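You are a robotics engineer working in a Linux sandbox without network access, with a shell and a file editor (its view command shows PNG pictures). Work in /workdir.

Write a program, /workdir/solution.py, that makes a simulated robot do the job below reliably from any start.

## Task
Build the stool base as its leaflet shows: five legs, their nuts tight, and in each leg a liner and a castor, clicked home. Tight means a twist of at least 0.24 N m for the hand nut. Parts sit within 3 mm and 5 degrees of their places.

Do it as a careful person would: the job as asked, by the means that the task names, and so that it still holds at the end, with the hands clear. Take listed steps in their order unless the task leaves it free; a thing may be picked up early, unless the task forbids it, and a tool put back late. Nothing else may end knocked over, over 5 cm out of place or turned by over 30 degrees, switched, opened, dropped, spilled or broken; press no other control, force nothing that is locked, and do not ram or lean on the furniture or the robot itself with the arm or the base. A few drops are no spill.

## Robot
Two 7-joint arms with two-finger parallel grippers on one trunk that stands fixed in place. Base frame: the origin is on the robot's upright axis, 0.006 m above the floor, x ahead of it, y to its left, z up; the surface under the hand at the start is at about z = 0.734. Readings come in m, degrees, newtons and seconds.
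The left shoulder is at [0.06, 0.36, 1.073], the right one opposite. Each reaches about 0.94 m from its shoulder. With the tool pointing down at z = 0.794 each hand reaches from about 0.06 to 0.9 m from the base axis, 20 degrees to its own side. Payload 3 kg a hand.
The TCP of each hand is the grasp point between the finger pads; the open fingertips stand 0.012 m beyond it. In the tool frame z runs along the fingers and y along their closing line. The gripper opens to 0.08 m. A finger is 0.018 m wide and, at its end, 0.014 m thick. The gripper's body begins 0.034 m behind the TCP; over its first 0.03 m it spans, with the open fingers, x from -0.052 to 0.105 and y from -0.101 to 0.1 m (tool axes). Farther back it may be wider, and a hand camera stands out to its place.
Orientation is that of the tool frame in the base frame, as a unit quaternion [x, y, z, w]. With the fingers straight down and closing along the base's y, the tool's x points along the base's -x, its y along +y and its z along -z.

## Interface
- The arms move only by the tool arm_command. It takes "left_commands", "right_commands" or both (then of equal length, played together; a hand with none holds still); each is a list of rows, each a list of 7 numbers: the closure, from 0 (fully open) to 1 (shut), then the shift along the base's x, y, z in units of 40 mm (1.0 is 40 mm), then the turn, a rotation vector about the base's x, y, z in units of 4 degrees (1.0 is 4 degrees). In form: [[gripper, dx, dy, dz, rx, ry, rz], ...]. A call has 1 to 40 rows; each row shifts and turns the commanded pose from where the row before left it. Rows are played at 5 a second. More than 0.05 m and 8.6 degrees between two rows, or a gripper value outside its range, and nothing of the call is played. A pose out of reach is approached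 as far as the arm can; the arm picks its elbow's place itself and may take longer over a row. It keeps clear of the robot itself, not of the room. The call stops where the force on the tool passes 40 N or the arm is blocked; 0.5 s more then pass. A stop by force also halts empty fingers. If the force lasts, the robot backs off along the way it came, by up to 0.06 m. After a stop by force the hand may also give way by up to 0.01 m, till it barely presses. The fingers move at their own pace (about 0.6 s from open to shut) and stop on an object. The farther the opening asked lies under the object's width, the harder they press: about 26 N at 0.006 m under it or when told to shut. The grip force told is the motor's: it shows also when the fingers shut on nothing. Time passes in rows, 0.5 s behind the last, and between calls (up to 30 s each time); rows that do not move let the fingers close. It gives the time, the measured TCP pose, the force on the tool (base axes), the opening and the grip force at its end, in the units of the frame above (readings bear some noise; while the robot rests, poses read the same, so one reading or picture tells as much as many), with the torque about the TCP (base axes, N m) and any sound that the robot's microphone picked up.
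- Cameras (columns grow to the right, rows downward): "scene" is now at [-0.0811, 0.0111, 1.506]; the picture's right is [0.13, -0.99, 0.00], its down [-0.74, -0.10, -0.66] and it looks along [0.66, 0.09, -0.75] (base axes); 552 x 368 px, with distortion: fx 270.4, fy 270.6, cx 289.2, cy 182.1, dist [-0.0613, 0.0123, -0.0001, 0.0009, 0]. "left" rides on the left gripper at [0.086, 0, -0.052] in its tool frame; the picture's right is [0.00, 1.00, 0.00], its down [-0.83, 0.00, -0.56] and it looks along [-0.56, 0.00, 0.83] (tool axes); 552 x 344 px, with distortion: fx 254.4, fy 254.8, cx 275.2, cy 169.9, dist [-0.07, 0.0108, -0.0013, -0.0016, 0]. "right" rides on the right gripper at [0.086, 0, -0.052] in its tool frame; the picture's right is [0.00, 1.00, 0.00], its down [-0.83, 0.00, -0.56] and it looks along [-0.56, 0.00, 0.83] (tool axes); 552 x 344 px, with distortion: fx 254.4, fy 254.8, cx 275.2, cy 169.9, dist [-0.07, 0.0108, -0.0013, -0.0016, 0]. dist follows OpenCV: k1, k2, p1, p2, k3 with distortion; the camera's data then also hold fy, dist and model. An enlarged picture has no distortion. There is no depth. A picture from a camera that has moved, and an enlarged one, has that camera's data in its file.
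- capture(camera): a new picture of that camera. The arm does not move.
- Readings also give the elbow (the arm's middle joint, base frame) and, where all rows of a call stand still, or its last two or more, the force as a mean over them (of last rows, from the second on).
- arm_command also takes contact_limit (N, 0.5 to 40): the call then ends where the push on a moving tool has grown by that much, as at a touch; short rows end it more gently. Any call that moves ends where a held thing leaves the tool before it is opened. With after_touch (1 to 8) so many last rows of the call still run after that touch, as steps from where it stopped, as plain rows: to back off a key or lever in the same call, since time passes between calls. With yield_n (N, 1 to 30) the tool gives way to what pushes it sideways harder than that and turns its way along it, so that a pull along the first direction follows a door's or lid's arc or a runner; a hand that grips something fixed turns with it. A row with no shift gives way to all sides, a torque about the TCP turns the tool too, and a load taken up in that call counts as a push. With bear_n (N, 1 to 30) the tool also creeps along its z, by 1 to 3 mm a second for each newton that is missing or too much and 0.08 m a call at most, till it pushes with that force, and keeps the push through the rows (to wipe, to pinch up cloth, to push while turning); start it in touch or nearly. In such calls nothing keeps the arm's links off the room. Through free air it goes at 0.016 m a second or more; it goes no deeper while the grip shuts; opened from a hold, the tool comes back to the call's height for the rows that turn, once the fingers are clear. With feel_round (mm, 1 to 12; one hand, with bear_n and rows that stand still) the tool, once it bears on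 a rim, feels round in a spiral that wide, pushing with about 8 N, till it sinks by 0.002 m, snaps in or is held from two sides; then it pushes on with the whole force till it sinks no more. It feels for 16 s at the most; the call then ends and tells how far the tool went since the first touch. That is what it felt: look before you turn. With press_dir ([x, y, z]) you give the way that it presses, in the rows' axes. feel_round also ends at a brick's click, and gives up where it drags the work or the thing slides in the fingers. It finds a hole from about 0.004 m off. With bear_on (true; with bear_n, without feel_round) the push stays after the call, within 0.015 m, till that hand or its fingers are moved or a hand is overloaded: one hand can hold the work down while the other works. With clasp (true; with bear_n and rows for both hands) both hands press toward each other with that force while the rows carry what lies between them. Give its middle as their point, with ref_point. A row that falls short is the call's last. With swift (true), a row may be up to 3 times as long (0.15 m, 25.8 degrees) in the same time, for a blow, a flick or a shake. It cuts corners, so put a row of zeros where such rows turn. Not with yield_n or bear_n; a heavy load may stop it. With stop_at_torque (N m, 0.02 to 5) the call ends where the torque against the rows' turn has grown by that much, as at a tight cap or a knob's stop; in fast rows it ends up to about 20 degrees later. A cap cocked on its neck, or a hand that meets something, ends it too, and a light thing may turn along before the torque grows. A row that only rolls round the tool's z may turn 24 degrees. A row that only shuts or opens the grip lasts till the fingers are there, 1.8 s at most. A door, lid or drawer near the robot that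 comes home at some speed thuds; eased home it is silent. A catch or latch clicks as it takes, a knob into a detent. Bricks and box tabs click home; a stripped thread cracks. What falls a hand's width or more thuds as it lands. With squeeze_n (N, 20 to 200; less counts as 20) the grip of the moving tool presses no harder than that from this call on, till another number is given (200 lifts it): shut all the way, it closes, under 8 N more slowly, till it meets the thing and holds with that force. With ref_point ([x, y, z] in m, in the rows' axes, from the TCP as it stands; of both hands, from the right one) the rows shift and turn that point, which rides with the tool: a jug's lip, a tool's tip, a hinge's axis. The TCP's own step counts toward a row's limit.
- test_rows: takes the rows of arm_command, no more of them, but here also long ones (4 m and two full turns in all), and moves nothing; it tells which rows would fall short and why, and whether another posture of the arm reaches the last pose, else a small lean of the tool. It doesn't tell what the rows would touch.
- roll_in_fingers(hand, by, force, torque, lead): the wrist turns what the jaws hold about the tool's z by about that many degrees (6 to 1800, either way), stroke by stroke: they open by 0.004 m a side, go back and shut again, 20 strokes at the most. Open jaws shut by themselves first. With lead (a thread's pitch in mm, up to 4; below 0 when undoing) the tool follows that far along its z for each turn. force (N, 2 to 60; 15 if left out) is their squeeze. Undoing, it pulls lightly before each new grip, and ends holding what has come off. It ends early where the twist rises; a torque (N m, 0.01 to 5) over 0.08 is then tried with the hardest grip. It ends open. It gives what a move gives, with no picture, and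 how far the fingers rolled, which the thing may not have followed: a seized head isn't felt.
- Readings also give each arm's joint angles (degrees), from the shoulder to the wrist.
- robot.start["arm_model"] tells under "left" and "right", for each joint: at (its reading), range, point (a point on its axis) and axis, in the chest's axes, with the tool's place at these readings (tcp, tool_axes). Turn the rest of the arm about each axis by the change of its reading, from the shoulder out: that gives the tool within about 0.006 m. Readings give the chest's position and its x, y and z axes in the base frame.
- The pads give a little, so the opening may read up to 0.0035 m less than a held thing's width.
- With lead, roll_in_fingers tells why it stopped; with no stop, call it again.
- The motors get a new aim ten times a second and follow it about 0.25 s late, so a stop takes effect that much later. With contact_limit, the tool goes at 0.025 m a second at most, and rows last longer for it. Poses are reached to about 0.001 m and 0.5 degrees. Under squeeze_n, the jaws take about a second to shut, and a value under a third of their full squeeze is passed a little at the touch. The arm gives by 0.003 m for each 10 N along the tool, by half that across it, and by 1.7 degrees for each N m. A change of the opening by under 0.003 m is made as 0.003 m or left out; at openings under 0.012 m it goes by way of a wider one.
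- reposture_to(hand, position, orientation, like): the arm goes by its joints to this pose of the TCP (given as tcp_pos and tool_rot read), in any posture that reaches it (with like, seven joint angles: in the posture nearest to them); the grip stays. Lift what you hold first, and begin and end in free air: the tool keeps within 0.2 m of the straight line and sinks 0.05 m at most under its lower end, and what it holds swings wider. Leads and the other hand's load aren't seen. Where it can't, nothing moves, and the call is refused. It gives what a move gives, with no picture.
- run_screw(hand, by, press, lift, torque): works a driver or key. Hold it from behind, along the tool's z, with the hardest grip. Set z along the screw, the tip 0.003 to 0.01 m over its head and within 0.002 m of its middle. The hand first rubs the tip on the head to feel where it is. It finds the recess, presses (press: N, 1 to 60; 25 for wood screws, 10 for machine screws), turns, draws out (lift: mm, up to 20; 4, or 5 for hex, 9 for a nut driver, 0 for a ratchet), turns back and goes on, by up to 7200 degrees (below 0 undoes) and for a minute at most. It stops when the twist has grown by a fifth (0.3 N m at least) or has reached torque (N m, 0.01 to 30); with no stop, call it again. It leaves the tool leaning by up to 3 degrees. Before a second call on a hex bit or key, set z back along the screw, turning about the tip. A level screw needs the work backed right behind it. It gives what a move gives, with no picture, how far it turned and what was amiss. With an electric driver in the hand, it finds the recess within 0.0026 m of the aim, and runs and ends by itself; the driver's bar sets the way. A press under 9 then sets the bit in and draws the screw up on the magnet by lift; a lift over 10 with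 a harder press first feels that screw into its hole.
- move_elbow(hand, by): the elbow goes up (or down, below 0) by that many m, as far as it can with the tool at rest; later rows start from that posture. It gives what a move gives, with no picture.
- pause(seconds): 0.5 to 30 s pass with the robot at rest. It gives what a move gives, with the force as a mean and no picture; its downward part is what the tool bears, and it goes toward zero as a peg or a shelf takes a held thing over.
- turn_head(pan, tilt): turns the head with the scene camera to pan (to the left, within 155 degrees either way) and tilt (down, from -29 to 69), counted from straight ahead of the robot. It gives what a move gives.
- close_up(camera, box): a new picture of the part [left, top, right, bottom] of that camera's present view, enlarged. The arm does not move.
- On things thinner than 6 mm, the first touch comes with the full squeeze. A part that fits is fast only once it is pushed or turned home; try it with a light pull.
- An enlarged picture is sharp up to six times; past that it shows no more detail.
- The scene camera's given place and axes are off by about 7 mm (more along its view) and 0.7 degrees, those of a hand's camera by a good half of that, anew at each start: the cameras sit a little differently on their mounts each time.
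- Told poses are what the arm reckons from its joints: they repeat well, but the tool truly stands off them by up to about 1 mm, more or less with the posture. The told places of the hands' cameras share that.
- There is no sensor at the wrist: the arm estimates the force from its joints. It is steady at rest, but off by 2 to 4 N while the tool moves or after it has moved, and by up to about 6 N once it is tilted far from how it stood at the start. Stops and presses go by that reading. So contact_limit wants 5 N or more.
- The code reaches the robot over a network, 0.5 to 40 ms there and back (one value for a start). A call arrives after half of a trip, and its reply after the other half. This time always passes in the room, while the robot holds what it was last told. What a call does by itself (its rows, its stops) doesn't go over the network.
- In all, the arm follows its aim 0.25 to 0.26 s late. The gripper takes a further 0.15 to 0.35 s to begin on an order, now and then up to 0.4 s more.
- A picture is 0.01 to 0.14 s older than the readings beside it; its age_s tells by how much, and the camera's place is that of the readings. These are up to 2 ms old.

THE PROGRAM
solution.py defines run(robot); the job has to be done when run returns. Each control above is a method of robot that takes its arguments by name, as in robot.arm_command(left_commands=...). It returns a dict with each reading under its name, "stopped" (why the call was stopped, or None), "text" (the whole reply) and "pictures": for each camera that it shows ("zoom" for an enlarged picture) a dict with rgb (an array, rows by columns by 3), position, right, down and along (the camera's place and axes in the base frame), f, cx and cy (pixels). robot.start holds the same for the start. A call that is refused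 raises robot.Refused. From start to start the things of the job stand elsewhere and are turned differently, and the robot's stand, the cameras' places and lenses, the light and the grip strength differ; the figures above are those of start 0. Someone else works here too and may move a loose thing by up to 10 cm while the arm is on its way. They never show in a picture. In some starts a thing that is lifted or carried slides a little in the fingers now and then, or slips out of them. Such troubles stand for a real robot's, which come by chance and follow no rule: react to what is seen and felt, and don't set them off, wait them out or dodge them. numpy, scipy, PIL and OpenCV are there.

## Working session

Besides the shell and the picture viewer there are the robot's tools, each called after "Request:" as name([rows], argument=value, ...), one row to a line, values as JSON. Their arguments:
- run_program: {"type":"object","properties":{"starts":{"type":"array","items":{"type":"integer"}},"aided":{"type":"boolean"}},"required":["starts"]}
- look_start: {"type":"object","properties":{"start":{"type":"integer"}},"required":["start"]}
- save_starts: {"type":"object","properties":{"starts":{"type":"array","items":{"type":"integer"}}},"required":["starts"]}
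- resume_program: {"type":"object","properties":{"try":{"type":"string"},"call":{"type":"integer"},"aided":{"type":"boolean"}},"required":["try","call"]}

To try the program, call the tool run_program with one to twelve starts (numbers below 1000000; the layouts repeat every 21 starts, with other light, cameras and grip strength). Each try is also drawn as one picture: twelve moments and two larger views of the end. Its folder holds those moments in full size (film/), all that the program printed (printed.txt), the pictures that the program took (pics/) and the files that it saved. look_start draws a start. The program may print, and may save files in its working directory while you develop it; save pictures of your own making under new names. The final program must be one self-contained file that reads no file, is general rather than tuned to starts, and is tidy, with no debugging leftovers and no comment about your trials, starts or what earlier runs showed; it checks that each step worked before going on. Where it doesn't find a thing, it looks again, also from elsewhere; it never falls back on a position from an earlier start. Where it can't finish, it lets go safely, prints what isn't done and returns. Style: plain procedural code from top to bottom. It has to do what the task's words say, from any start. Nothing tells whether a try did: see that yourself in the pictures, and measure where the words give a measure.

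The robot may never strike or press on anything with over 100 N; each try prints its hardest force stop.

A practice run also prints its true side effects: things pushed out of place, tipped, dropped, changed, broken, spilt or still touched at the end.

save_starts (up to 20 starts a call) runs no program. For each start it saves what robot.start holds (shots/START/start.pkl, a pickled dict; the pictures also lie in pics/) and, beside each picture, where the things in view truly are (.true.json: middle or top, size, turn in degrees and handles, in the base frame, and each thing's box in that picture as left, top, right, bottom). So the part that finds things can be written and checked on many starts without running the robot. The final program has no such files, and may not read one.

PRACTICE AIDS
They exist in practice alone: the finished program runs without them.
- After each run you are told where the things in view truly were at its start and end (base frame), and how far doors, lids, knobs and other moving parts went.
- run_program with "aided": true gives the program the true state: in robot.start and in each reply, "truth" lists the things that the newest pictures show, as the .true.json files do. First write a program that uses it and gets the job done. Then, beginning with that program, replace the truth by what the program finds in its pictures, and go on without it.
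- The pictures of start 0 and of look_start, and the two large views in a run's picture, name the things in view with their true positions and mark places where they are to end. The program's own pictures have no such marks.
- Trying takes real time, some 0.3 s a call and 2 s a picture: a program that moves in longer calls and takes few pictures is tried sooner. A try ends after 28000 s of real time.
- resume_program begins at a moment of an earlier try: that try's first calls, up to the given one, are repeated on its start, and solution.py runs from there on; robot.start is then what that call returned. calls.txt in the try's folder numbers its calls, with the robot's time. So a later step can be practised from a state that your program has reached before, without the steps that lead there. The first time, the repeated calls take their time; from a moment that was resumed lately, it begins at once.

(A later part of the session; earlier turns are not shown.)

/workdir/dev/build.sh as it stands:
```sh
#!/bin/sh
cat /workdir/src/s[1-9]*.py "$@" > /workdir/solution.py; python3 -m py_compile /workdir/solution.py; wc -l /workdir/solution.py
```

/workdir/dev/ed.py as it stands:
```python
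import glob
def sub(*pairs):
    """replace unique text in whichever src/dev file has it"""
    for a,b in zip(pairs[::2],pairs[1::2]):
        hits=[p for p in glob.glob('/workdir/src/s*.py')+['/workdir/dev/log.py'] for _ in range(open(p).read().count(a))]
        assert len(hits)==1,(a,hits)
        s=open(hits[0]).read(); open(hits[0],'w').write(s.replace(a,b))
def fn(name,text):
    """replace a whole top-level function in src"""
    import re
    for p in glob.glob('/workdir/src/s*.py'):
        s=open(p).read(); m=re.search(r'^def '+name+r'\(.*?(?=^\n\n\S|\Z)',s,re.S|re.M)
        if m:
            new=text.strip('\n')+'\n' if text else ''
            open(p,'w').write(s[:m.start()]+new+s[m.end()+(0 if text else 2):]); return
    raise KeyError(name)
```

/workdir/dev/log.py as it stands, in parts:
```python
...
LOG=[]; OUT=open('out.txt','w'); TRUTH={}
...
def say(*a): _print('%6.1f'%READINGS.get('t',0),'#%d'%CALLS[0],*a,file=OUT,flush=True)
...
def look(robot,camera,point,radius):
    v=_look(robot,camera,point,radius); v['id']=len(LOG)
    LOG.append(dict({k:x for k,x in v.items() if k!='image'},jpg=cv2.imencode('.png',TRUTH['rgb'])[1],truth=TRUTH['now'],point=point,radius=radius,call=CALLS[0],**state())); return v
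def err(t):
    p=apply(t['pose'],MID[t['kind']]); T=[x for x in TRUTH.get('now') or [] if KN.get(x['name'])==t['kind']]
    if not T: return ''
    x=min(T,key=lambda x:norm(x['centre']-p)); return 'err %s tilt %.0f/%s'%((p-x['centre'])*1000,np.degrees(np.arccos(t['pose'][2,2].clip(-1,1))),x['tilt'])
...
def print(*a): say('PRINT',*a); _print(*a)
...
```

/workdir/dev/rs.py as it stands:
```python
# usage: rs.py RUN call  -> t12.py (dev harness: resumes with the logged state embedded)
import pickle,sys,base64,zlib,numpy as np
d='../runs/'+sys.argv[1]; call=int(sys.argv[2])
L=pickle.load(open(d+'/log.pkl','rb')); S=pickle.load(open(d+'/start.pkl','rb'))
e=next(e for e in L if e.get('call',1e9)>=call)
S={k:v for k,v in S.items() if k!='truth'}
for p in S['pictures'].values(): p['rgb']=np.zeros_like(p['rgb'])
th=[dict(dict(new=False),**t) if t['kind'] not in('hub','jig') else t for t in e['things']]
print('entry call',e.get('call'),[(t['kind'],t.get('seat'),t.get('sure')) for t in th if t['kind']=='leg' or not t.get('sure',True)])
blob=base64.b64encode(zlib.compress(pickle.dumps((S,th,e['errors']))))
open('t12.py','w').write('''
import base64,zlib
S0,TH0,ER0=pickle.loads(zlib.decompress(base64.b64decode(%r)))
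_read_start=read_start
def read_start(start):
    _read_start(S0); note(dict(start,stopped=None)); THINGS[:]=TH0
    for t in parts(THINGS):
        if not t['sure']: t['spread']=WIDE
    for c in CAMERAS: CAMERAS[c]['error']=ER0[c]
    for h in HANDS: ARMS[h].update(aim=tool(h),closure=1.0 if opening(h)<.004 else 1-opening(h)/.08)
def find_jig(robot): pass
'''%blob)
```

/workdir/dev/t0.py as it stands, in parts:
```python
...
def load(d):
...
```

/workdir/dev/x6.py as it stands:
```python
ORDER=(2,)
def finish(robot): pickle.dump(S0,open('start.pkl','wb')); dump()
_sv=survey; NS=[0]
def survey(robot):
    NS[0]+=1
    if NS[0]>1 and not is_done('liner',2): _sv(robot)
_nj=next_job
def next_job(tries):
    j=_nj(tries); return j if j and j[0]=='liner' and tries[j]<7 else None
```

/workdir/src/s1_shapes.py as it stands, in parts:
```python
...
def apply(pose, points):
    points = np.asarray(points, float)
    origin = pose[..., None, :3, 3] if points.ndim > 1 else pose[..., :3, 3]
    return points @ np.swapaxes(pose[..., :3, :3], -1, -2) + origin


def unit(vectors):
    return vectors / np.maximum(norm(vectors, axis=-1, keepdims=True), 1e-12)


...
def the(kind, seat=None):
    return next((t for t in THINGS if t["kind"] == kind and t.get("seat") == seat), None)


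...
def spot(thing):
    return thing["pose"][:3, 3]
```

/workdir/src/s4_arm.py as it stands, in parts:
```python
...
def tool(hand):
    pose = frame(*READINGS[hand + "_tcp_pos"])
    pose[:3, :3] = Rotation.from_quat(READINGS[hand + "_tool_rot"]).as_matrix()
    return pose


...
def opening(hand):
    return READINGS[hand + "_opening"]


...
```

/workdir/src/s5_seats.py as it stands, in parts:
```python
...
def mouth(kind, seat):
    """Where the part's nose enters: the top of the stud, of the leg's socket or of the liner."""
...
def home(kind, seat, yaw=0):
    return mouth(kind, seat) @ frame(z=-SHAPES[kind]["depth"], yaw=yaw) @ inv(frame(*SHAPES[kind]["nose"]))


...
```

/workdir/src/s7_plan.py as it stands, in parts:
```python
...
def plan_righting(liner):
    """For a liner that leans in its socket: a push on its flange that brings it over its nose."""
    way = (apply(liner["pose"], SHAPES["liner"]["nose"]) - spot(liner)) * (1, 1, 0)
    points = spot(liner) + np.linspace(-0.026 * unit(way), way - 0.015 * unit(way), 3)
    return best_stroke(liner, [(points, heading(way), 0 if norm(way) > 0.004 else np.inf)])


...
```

```bash
cd /workdir/dev; head -c 500 ../shots/6008/pics/000_scene.true.json; echo; cat log.py | head -130; ls ../runs/049_start5021 ../runs/049_start5021/pics | head -60
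```

```text
{"time_s": 0.0, "things": [{"name": "stool leg", "centre": [0.33, -0.249, 0.757], "size": [0.197, 0.036, 0.024], "yaw": -89.0, "tilt": 0, "foot_top_z": [0.745, 0.769], "box": [340, 214, 398, 227]}, {"name": "socket liner", "centre": [0.341, 0.387, 0.765], "size": [0.026, 0.026, 0.024], "yaw": -90.0, "tilt": 0, "foot_top_z": [0.753, 0.777], "box": [189, 203, 197, 210]}, {"name": "stool leg", "centre": [0.41, -0.312, 0.757], "size": [0.197, 0.036, 0.024], "yaw": -90.0, "tilt": 0, "foot_top_z": [0.


import pickle,time,traceback
np.set_printoptions(precision=1,suppress=True,linewidth=200)
LOG=[]; OUT=open('out.txt','w'); TRUTH={}
KN={'stool leg':'leg','hand nut':'nut','socket liner':'liner','new castor':'castor'}
MID=dict(castor=(0,0,-.0135),liner=(0,0,-.008),leg=(0,0,0),nut=(0,0,0))
_print=print
def say(*a): _print('%6.1f'%READINGS.get('t',0),'#%d'%CALLS[0],*a,file=OUT,flush=True)
CALLS=[0]; NPIC=[0]
class Spy:
    def __init__(s,r): s.r=r; s.start=r.start; s.Refused=r.Refused
    def __getattr__(s,n):
        def f(**k):
            CALLS[0]+=1
            try: o=getattr(s.r,n)(**k)
            except s.Refused as e: say('REFUSED',n,str(e)[:150]); raise
            if n=='close_up': TRUTH['now']=o.get('truth'); TRUTH['rgb']=o['pictures']['zoom']['rgb']
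            if o.get('stopped') and 'asked' not in o['stopped']: say('STOP',n,o['stopped'][:150])
            for l in o['text'].split('\n'):
                if 'heard' in l or 'out of reach' in l: say('TEXT',l[:150])
            return o
        return f
def slim(t): return {k:v for k,v in t.items() if k not in('only_in','views')}
def state(): return dict(things=[slim(t) for t in THINGS],errors={c:CAMERAS[c]['error'] for c in CAMERAS},readings={k:v for k,v in READINGS.items() if k not in('pictures','arm_model','truth','text')})
_look=look
def look(robot,camera,point,radius):
    v=_look(robot,camera,point,radius); v['id']=len(LOG)
    LOG.append(dict({k:x for k,x in v.items() if k!='image'},jpg=cv2.imencode('.png',TRUTH['rgb'])[1],truth=TRUTH['now'],point=point,radius=radius,call=CALLS[0],**state())); return v
def err(t):
    p=apply(t['pose'],MID[t['kind']]); T=[x for x in TRUTH.get('now') or [] if KN.get(x['name'])==t['kind']]
    if not T: return ''
    x=min(T,key=lambda x:norm(x['centre']-p)); return 'err %s tilt %.0f/%s'%((p-x['centre'])*1000,np.degrees(np.arccos(t['pose'][2,2].clip(-1,1))),x['tilt'])
def where(t): return apply(inv(the('jig')['pose']),spot(t))*1000
_inspect=inspect
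def inspect(robot,part,*a):
    p=spot(part); s0=part.get('score',0); _inspect(robot,part,*a)
    say('inspect v%d'%(len(LOG)-2),part['kind'],where(part).round(),'score %.2f>%.2f'%(s0,part['score']),'moved %.0f'%(norm(spot(part)-p)*1000),'seat',part['seat'],'' if any(t is part for t in THINGS) else 'GONE',err(part))
def dump():
    LOG.append(state()); pickle.dump(LOG,open('log.pkl','wb')); LOG.pop()
def finish(robot):
    pickle.dump(robot.start,open('start.pkl','wb')); dump(); robot.turn_head(pan=150,tilt=-20); robot.capture(camera='scene')
    for h in HANDS:
        try: travel(robot,h,upright(.35,.62 if h=='left' else -.62,1.1,90 if h=='left' else -90)@frame(pitch=-30)); robot.capture(camera=h)
        except Exception: pass
def tw(t): return np.r_[t[:3]*1000,np.degrees(t[3:])]
def desc(T): return 'lean %.0f cam%+.1f slant %.0f'%(np.degrees(np.arccos(-T[2,2].clip(-1,1))),T[2,0],np.degrees(np.arcsin(T[2,1])))
_confirm=confirm
def confirm(robot,hand,part):
    p=part['pose']; r=_confirm(robot,hand,part); say('  confirm v%d'%(len(LOG)-1),part['kind'],r,'score %.2f'%LASTFIT[0]['score'],tw(twist_to(p,LASTFIT[0]['pose'])),err(part)); return r
LASTFIT=[None]; _fit=fit
def fit(things,*a,**k): _fit(things,*a,**k); LASTFIT[0]=things[0]
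_measure_hold=measure_hold
def measure_hold(robot,hand,*a):
    h=ARMS[hand]['hold']; part=ARMS[hand]['load']; r=_measure_hold(robot,hand,*a)
    say('  hold v%d'%(len(LOG)-1),'score %.2f n%d'%(part['score'],part['seen']),tw(twist_to(h,ARMS[hand]['hold'])),'open',opening(hand),err(part)); return r
_sight_seat=sight_seat; _likeliest=likeliest
def likeliest(g): LASTFIT[0]=_likeliest(g); return LASTFIT[0]
def sight_seat(robot,hand,kind,seat,views):
    m=mouth(kind,seat); r=_sight_seat(robot,hand,kind,seat,views); say('  sight v%d'%(len(LOG)-1),'score %.2f n%d'%(LASTFIT[0]['score'],LASTFIT[0]['seen']),tw(twist_to(m,mouth(kind,seat)))[[0,1,2,5]]); return r
TRACE=[]; _play=play
def play(robot,hand,steps,**k):
    r=_play(robot,hand,steps,**k); TRACE.append((tool(hand),np.r_[r[hand+'_ft_force'],r[hand+'_moment']],opening(hand))); return r
_push=push; PUSHES=[]
def push(robot,hand,target,*a):
    f0=np.r_[READINGS[hand+'_ft_force'],READINGS[hand+'_moment']]; TRACE[:]=[(tool(hand),f0,opening(hand))]; r=_push(robot,hand,target,*a)
    A=np.array([np.r_[tw(twist_to(target,t)),f-f0,o*1000] for t,f,o in TRACE]); PUSHES.append(A)
    say('  push p%d short %.1f'%(len(PUSHES)-1,r*1000),'from',A[0,:2],'end',A[-2,:6],'F',A[-2,6:9],'open',A[-2,-1].round(1),' '.join('%.0f:%.0f'%(a[2],a[8]) for a in A[1:-1] if a[8]>2.5)); return r
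_plan=plan
def plan(kind,seat,margin):
    t=time.time(); m=_plan(kind,seat,margin); p=m['part']
    if 'stroke' in m: say('PLAN NUDGE',kind,seat,p['kind'],where(p).round(),HANDS[m['side']],'cost %.1f'%m['cost'],tw(twist_to(m['stroke'][0],m['stroke'][-1]))[:2],desc(m['stroke'][0])); return m
    G=grips(p['kind']); g=G[0][m['grip']]
    say('PLAN',kind,seat,p['kind'],where(p).round(),HANDS[m['side']],'cost %.1f'%m['cost'],'grip',(g[:3,3]*1000).round(),'%.0f'%(G[1][m['grip']]*1000),m['approach'][3],desc(p['pose']@g),'->',m['seat'],desc(m['goals'][0]@g),'%.0fs'%(time.time()-t)); return m
_roll=roll
def roll(robot,hand,angle,stride,**k):
    r=_roll(robot,hand,angle,stride,**k)
    if angle>0: say('    roll %.0f of %.0f'%(r,angle),'q7',joints(hand)[6],READINGS[hand+'_ft_force'],READINGS[hand+'_moment'][2],opening(hand),str(READINGS['stopped'])[:40])
    return r
_carry=carry; _travel=travel; CARRY=[0]
def travel(robot,hand,target):
    if ARMS[hand]['load']: say('  TRAVEL loaded, off %.0f mm'%(norm((tool(hand)-target)[:3,3])*1000),(postures(hand,target[None])[0][0]-joints(hand)).round())
    _travel(robot,hand,target)
def carry(robot,hand,target):
    t=READINGS['t']; d=norm((tool(hand)-target)[:3,3]); _carry(robot,hand,target); say('  carry %.0f mm %.0f s'%(d*1000,READINGS['t']-t),tw(twist_to(target,tool(hand))))
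_measure_skew=measure_skew
def measure_skew(robot,leg):
    r=_measure_skew(robot,leg); say('  skew v%d'%(len(LOG)-3),leg['seat'],'%.1f'%(r*1000),'score %.2f hub %.2f'%(leg['score'],the('hub')['score']),tw(twist_to(the('jig')['pose'],the('hub')['pose']))[[0,1,5]],'centre %.1f'%(1000*(inv(home('leg',leg['seat']))@leg['pose'])[1,3]),
        np.array([1000*apply(inv(home('nut',n['seat'])),spot(n))[1] for n in THINGS if n['kind']=='nut' and n.get('fast')]),err(leg)); return r
def print(*a): say('PRINT',*a); _print(*a)
_advance=advance; T0=time.time(); LIMIT=9000
def advance(robot,kind,seat,margin):
    if time.time()-T0>LIMIT: raise TimeoutError('dev limit')
    _advance(robot,kind,seat,margin)
    if is_done(kind,seat): say('DONE',kind,seat,'wall %.0f'%(time.time()-T0))
_run=run
def run(robot):
    robot=Spy(robot)
    try: _run(robot)
    except Exception: print(traceback.format_exc()[-600:])
    pickle.dump(PUSHES,open('push.pkl','wb')); finish(robot)
_plan_righting=plan_righting
def plan_righting(liner):
    m=_plan_righting(liner); say('  RIGHTING cost %.1f'%m['cost'],'lean %.0f'%np.degrees(np.arccos(liner['pose'][2,2].clip(-1,1))),proud(liner,liner['seat'])*1000); return m
../runs/049_start5021:
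calls.txt
film
film.png
log.pkl
out.txt
pics
printed.txt
push.pkl
solution.py
start.pkl

../runs/049_start5021/pics:
329_zoom.json
329_zoom.png
342_zoom.json
342_zoom.png
343_zoom.json
343_zoom.png
345_zoom.json
345_zoom.png
346_zoom.json
346_zoom.png
361_zoom.json
361_zoom.png
364_zoom.json
364_zoom.png
366_zoom.json
366_zoom.png
369_zoom.json
369_zoom.png
382_zoom.json
382_zoom.png
384_zoom.json
384_zoom.png
388_zoom.json
388_zoom.png
403_zoom.json
403_zoom.png
405_zoom.json
405_zoom.png
409_zoom.json
409_zoom.png
433_zoom.json
433_zoom.png
```

```bash
cd /workdir/dev; python3 - <<'E'
import json,glob
for s in [5021,6008, 6029, 6050, 6071, 6092, 6113, 6134, 6155, 6176, 6197, 6019, 6040, 6061, 6082, 6103, 6124,2102,2207,1010,2]:
    fs=glob.glob(f'/workdir/shots/{s}/pics/000_scene.true.json')
    if not fs: continue
    T=json.load(open(fs[0]))['things']
    L=[t for t in T if 'liner' in str(t.get('name'))]
    print(s,s%21,sorted([t.get('centre') for t in L])[0])
E
cat > x7.py <<'E'
_play7=play
def play(robot,hand,steps,**k):
    if k.get('contact_limit')==8 and opening(hand)<.003 and abs(steps[0][2])<1e-4:
        ln=the('liner',2)
        for s in steps:
            r=_play7(robot,hand,[s],**k); look(robot,hand,spot(ln),.03)
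            say('   stroke v%d'%(len(LOG)-1),(apply(tool(hand),(0,0,.012))-mouth('liner',2)[:3,3])*1000,r[hand+'_ft_force'],err(dict(ln,pose=home('liner',2))),r['stopped'])
            if r['stopped']: break
        return r
    return _play7(robot,hand,steps,**k)
E
python3 rs.py 038_start5021 9999; sh build.sh log.py t12.py x6.py x7.py
```

```text
6008 2 [0.341, 0.387, 0.765]
6029 2 [0.441, 0.387, 0.772]
6050 2 [0.341, 0.387, 0.764]
6071 2 [0.341, 0.387, 0.78]
6092 2 [0.541, 0.486, 0.774]
6113 2 [0.341, 0.387, 0.78]
6134 2 [0.541, 0.487, 0.772]
6155 2 [0.541, 0.486, 0.774]
6176 2 [0.341, 0.387, 0.769]
6197 2 [0.541, 0.487, 0.775]
6019 13 [0.533, 0.469, 0.764]
6040 13 [0.534, 0.469, 0.777]
6061 13 [0.534, 0.469, 0.773]
6082 13 [0.533, 0.469, 0.766]
6103 13 [0.534, 0.469, 0.775]
6124 13 [0.534, 0.469, 0.774]
2102 2 [0.541, 0.487, 0.77]
2207 2 [0.541, 0.487, 0.773]
1010 2 [0.541, 0.487, 0.771]
2 2 [0.541, 0.487, 0.772]
entry call None [('leg', None, np.True_), ('leg', None, np.True_), ('leg', None, np.True_), ('leg', 2, np.True_), ('leg', None, np.True_)]
2051 /workdir/solution.py
```

Request:
resume_program(try="038_start5021", call=290, aided=true)

```text
start 5021: the program ran to its end; ended at 532 s after 105 calls; force stops 0; side effects: none; picture: runs/051_start5021/film.png
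truly, at the start (base frame, m): stool leg middle [0.53, -0.149, 0.762], turned -89.0 degrees; socket liner middle [0.541, 0.487, 0.77], turned -90.0 degrees; stool leg middle [0.61, -0.212, 0.762], turned -90.0 degrees; socket liner middle [0.617, 0.486, 0.77], turned -90.0 degrees; stool leg middle [0.68, -0.212, 0.762], turned -90.0 degrees; socket liner middle [0.693, 0.486, 0.77], turned -90.0 degrees; stool leg middle [0.846, -0.201, 0.762], turned 162.0 degrees; socket liner middle [0.769, 0.486, 0.77], turned -90.0 degrees; stool leg middle [0.903, -0.094, 0.762], turned 169.0 degrees; socket liner middle [0.845, 0.486, 0.77], turned -90.0 degrees; hand nut middle [0.541, 0.428, 0.782], turned -90.0 degrees; new castor middle [0.556, 0.549, 0.791], turned -90.0 degrees; hand nut middle [0.617, 0.427, 0.782], turned -90.0 degrees; new castor middle [0.545, 0.288, 0.772], turned 50.0 degrees; hand nut middle [0.693, 0.427, 0.782], turned -90.0 degrees; new castor middle [0.663, 0.28, 0.772], turned 132.0 degrees
truly, at the end (base frame, m): stool leg middle [0.853, 0.069, 0.786], turned -37.0 degrees; socket liner middle [0.541, 0.487, 0.77], turned -90.0 degrees; stool leg middle [0.61, -0.212, 0.762], turned -90.0 degrees; socket liner middle [0.617, 0.486, 0.77], turned -90.0 degrees; stool leg middle [0.68, -0.212, 0.762], turned -90.0 degrees; socket liner middle [0.916, 0.02, 0.794], turned 98.0 degrees; stool leg middle [0.845, -0.201, 0.762], turned 162.0 degrees; socket liner middle [0.769, 0.486, 0.77], turned -90.0 degrees; stool leg middle [0.903, -0.094, 0.762], turned 169.0 degrees; socket liner middle [0.845, 0.486, 0.77], turned -90.0 degrees; hand nut middle [0.541, 0.428, 0.782], turned -90.0 degrees; new castor middle [0.556, 0.55, 0.791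], turned -90.0 degrees; hand nut middle [0.79, 0.117, 0.804], turned -137.0 degrees; new castor middle [0.545, 0.288, 0.772], turned 51.0 degrees; hand nut middle [0.693, 0.427, 0.782], turned -90.0 degrees; new castor middle [0.663, 0.28, 0.772], turned 131.0 degrees
Not done: leg 1, leg 2, leg 4, leg 5, nut 1, nut 2, nut 4, nut 5, liner 1, liner 2, liner 4, liner 5, castor 1, castor 2, castor 3, castor 4, castor 5
```

```bash
cd /workdir/dev; ./o 050 . 220 | head -70
```

```text
sed: can't read /workdir/runs/050*/out.txt: No such file or directory
```

```bash
cd /workdir/dev; ./o 051 . 220 | head -70
```

```text
#0 PLAN liner 2 liner [-55 337 28] left cost 5.1 grip [7 2 12] 26 0 lean 30 cam+0.5 -> 2 lean 48 cam+0.7 slant 5 4s
#5 confirm v0 liner True 0.89 [-0.5 0 0.1 0 0 0] err [-0.1 0.7 0.3] tilt 0/0
#20 carry 506 mm 11 s [-0.4 -0.9 0.4 -0.1 0.2 0.1]
#21 hold v1 0.79 n123 [0.1 -0.1 0.1 0.2 0.1 0.1] open 0.0248 err [0.3 -0.2 0.2] tilt 18/18
#22 sight v2 0.74 n31 [-0.1 0.6 0 0]
#24 hold v3 0.78 n123 [-0.1 0.3 -0.2 0 -0.2 0] open 0.0248 err [0.6 -0.3 0.7] tilt 18/18
#25 sight v4 0.76 n68 [0.1 -0.1 0.1 0]
#39 push p0 short -0.5 from [0.3 -0.4] end [0.1 -0.6 -0.5 0.1 0.1 0.1] F [0 0.1 6.9] open 24.8 -0:4 -0:5 -0:6 -0:7
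#43 confirm v5 liner True 0.62 [-0.3 -0.6 -0.2 0 -0.1 0.2] err [-0.8 -0.5 2.9] tilt 18/24
#47 inspect v6 liner [166 -126 61] 0.78>0.86 moved 3 seat 2 err [0.6 -0.1 0.3] tilt 24/24
#47 RIGHTING cost 3.9 lean 24 [2.3 -0.3 10.7]
#50 confirm v8 liner True 0.84 [-0.2 -0.3 0.1 0 0 0] err [0.4 -0.4 0.4] tilt 24/24
#56 stroke v9 [-22.4 6.5 19.3] [-2.9, 1.3, -0.1] err [3 -1.2 -9.4] tilt 0/24 None
#58 stroke v10 [-20.2 5.7 19.5] [-3.0, 0.7, -1.3] err [3 -1.2 -9.4] tilt 0/24 None
#60 stroke v11 [-18.2 5.2 19.3] [-1.7, 1.8, -0.7] err [3 -1.2 -9.4] tilt 0/24 None
#62 stroke v12 [-16.1 4.4 19.5] [-3.2, 0.5, 0.2] err [3 -1.2 -9.4] tilt 0/24 None
#64 stroke v13 [-13.8 3.3 19.4] [-2.1, 2.3, -1.8] err [3 -1.2 -9.4] tilt 0/24 None
#66 stroke v14 [-10.9 2.9 19.7] [-1.6, 0.2, -2.7] err [3 -1.2 -9.4] tilt 0/24 None
#68 stroke v15 [-8.8 2.2 19.8] [-3.1, 2.0, -1.4] err [1 -0.2 -0.4] tilt 0/0 None
#70 stroke v16 [-6.7 1.4 19.7] [-2.8, -0.6, -1.3] err [1 -0.2 -0.4] tilt 0/0 None
#78 inspect v17 liner [171 -128 52] 0.86>0.77 moved 14 seat 2 err [-0.2 0.3 -0.4] tilt 0/0
#78 RIGHTING cost inf lean 0 [-1.2 0.4 0]
#81 confirm v19 liner True 0.83 [0.7 0.7 0.3 0 -0.1 0] err [0.5 1 -0.1] tilt 0/0
#99 push p1 short -0.7 from [0.1 0.2] end [-0.4 -1.5 -0.7 -0.2 -0.1 0] F [6.1 -1.7 26.1] open 80.0 0:3 0:6 -0:6 -1:9 -1:12 -1:14 -1:16 -1:21 -1:23 -1:25 -1:26
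#103 confirm v20 liner True 0.83 [-0.3 0 0 0 0 0] err [0.2 1 0] tilt 0/0
#103 DONE liner 2 wall 146
#105 PRINT Not done: leg 1, leg 2, leg 4, leg 5, nut 1, nut 2, nut 4, nut 5, liner 1, liner 2, liner 4, liner 5, castor 1, castor 2, castor 3, castor 4, castor 5
```

```bash
cd /workdir/dev; python3 - <<'E'
from ed import *
sub('way - 0.015 * unit(way)','way - 0.012 * unit(way)')
E
sh build.sh log.py t12.py x6.py
```

```text
2041 /workdir/solution.py
```

Request:
resume_program(try="038_start5021", call=290, aided=true)

```text
start 5021: the program ran to its end; ended at 501 s after 63 calls; force stops 0; side effects: none; picture: runs/052_start5021/film.png
truly, at the start (base frame, m): stool leg middle [0.53, -0.149, 0.762], turned -89.0 degrees; socket liner middle [0.541, 0.487, 0.77], turned -90.0 degrees; stool leg middle [0.61, -0.212, 0.762], turned -90.0 degrees; socket liner middle [0.617, 0.486, 0.77], turned -90.0 degrees; stool leg middle [0.68, -0.212, 0.762], turned -90.0 degrees; socket liner middle [0.693, 0.486, 0.77], turned -90.0 degrees; stool leg middle [0.846, -0.201, 0.762], turned 162.0 degrees; socket liner middle [0.769, 0.486, 0.77], turned -90.0 degrees; stool leg middle [0.903, -0.094, 0.762], turned 169.0 degrees; socket liner middle [0.845, 0.486, 0.77], turned -90.0 degrees; hand nut middle [0.541, 0.428, 0.782], turned -90.0 degrees; new castor middle [0.556, 0.549, 0.791], turned -90.0 degrees; hand nut middle [0.617, 0.427, 0.782], turned -90.0 degrees; new castor middle [0.545, 0.288, 0.772], turned 50.0 degrees; hand nut middle [0.693, 0.427, 0.782], turned -90.0 degrees; new castor middle [0.663, 0.28, 0.772], turned 132.0 degrees
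truly, at the end (base frame, m): stool leg middle [0.852, 0.069, 0.786], turned -37.0 degrees; socket liner middle [0.541, 0.487, 0.77], turned -90.0 degrees; stool leg middle [0.61, -0.212, 0.762], turned -90.0 degrees; socket liner middle [0.617, 0.486, 0.77], turned -90.0 degrees; stool leg middle [0.68, -0.212, 0.762], turned -90.0 degrees; socket liner middle [0.916, 0.02, 0.794], turned 98.0 degrees; stool leg middle [0.845, -0.201, 0.762], turned 162.0 degrees; socket liner middle [0.769, 0.486, 0.77], turned -90.0 degrees; stool leg middle [0.903, -0.094, 0.762], turned 169.0 degrees; socket liner middle [0.845, 0.486, 0.77], turned -90.0 degrees; hand nut middle [0.541, 0.428, 0.782], turned -90.0 degrees; new castor middle [0.556, 0.55, 0.791], turned -90.0 degrees; hand nut middle [0.79, 0.117, 0.804], turned -137.0 degrees; new castor middle [0.545, 0.288, 0.772], turned 51.0 degrees; hand nut middle [0.693, 0.427, 0.782], turned -90.0 degrees; new castor middle [0.663, 0.28, 0.772], turned 131.0 degrees
Not done: leg 1, leg 2, leg 4, leg 5, nut 1, nut 2, nut 4, nut 5, liner 1, liner 2, liner 4, liner 5, castor 1, castor 2, castor 3, castor 4, castor 5
```

Request:
resume_program(try="038_start5021", call=290, aided=true)

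```text
start 5021: the program ran to its end; ended at 506 s after 70 calls; force stops 0; side effects: none; picture: runs/053_start5021/film.png
truly, at the start (base frame, m): stool leg middle [0.53, -0.149, 0.762], turned -89.0 degrees; socket liner middle [0.541, 0.487, 0.77], turned -90.0 degrees; stool leg middle [0.61, -0.212, 0.762], turned -90.0 degrees; socket liner middle [0.617, 0.486, 0.77], turned -90.0 degrees; stool leg middle [0.68, -0.212, 0.762], turned -90.0 degrees; socket liner middle [0.693, 0.486, 0.77], turned -90.0 degrees; stool leg middle [0.846, -0.201, 0.762], turned 162.0 degrees; socket liner middle [0.769, 0.486, 0.77], turned -90.0 degrees; stool leg middle [0.903, -0.094, 0.762], turned 169.0 degrees; socket liner middle [0.845, 0.486, 0.77], turned -90.0 degrees; hand nut middle [0.541, 0.428, 0.782], turned -90.0 degrees; new castor middle [0.556, 0.549, 0.791], turned -90.0 degrees; hand nut middle [0.617, 0.427, 0.782], turned -90.0 degrees; new castor middle [0.545, 0.288, 0.772], turned 50.0 degrees; hand nut middle [0.693, 0.427, 0.782], turned -90.0 degrees; new castor middle [0.663, 0.28, 0.772], turned 132.0 degrees
truly, at the end (base frame, m): stool leg middle [0.852, 0.069, 0.786], turned -37.0 degrees; socket liner middle [0.541, 0.487, 0.77], turned -90.0 degrees; stool leg middle [0.61, -0.212, 0.762], turned -90.0 degrees; socket liner middle [0.617, 0.486, 0.77], turned -90.0 degrees; stool leg middle [0.68, -0.212, 0.762], turned -90.0 degrees; socket liner middle [0.916, 0.021, 0.794], turned 101.0 degrees; stool leg middle [0.845, -0.201, 0.762], turned 162.0 degrees; socket liner middle [0.769, 0.486, 0.77], turned -90.0 degrees; stool leg middle [0.903, -0.094, 0.762], turned 169.0 degrees; socket liner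 middle [0.845, 0.486, 0.77], turned -90.0 degrees; hand nut middle [0.541, 0.428, 0.782], turned -90.0 degrees; new castor middle [0.556, 0.55, 0.791], turned -90.0 degrees; hand nut middle [0.79, 0.117, 0.804], turned -137.0 degrees; new castor middle [0.545, 0.288, 0.772], turned 51.0 degrees; hand nut middle [0.693, 0.427, 0.782], turned -90.0 degrees; new castor middle [0.663, 0.28, 0.772], turned 131.0 degrees
Not done: leg 1, leg 2, leg 4, leg 5, nut 1, nut 2, nut 4, nut 5, liner 1, liner 2, liner 4, liner 5, castor 1, castor 2, castor 3, castor 4, castor 5
```

```bash
cd /workdir/dev; ls ../runs | tail -3; for r in 052 053; do ./o $r "push|inspect|RIGHT|DONE|STOP|PRINT liner" 160; done
```

```text
051_start5021
052_start5021
053_start5021
#29 push p0 short -0.9 from [-0.1 0.1] end [0.3 -0.2 -0.9 0 -0.1 0] F [0 1.5 6.8] open 24.8 -0:3 -1:5 -1:7
#37 inspect v6 liner [171 -128 52] 0.79>0.80 moved 13 seat 2 err [0.2 0.1 0.2] tilt 0/0
#37 RIGHTING cost inf lean 0 [-0.8 0.3 0.6]
#57 push p1 short -0.4 from [0 0] end [0 -1.9 -0.4 -0.6 -0.2 0.1] F [4.9 -0.5 27.3] open 79.7 1:4 0:4 -0:6 -0:8 -0:14 -0:14 -0:16 -0:18 -1:20 -0:26 -0:27
#61 DONE liner 2 wall 110
#33 push p0 short -1.0 from [-0.5 -0.3] end [0.3 0.1 -1 -0.1 -0.1 -0.3] F [2.3 -2.1 6] open 24.8 -1:5 -1:6
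#41 inspect v6 liner [172 -128 53] 0.78>0.52 moved 12 seat 2 err [1 -1.2 0.7] tilt 0/0
#41 RIGHTING cost inf lean 0 [0 0 1.2]
#64 push p1 short 0.1 from [0.2 0.1] end [-2.3 -3.4 0.1 -0.4 -0.2 -0.1] F [-0.3 -0.8 32.9] open 79.7 1:3 1:5 1:6 1:10 0:12 0:15 0:18 -0:21 -0:23 0:26 -0:29 0:28
#68 DONE liner 2 wall 134
```

```bash
cd /workdir/dev; sh build.sh; cd ..; awk 'length>120{print FILENAME": "FNR}' solution.py; python3 -m pyflakes solution.py 2>&1 | head; python3 - <<'E'
import ast,re,collections
s=open('/workdir/solution.py').read(); t=ast.parse(s)
names=[n.name for n in t.body if isinstance(n,(ast.FunctionDef,ast.ClassDef))]+[x.id for n in t.body if isinstance(n,ast.Assign) for x in ast.walk(n.targets[0]) if isinstance(x,ast.Name)]
print([n for n in names if len(re.findall(r'\b'+n+r'\b',s))<2])
E
grep -nE "open\(|pickle|truth|imwrite" solution.py; md5sum solution.py
```

```text
1917 /workdir/solution.py
python3.13: No module named pyflakes
['run']
356dfc39613050c21308d03c9b272a07  solution.py
```

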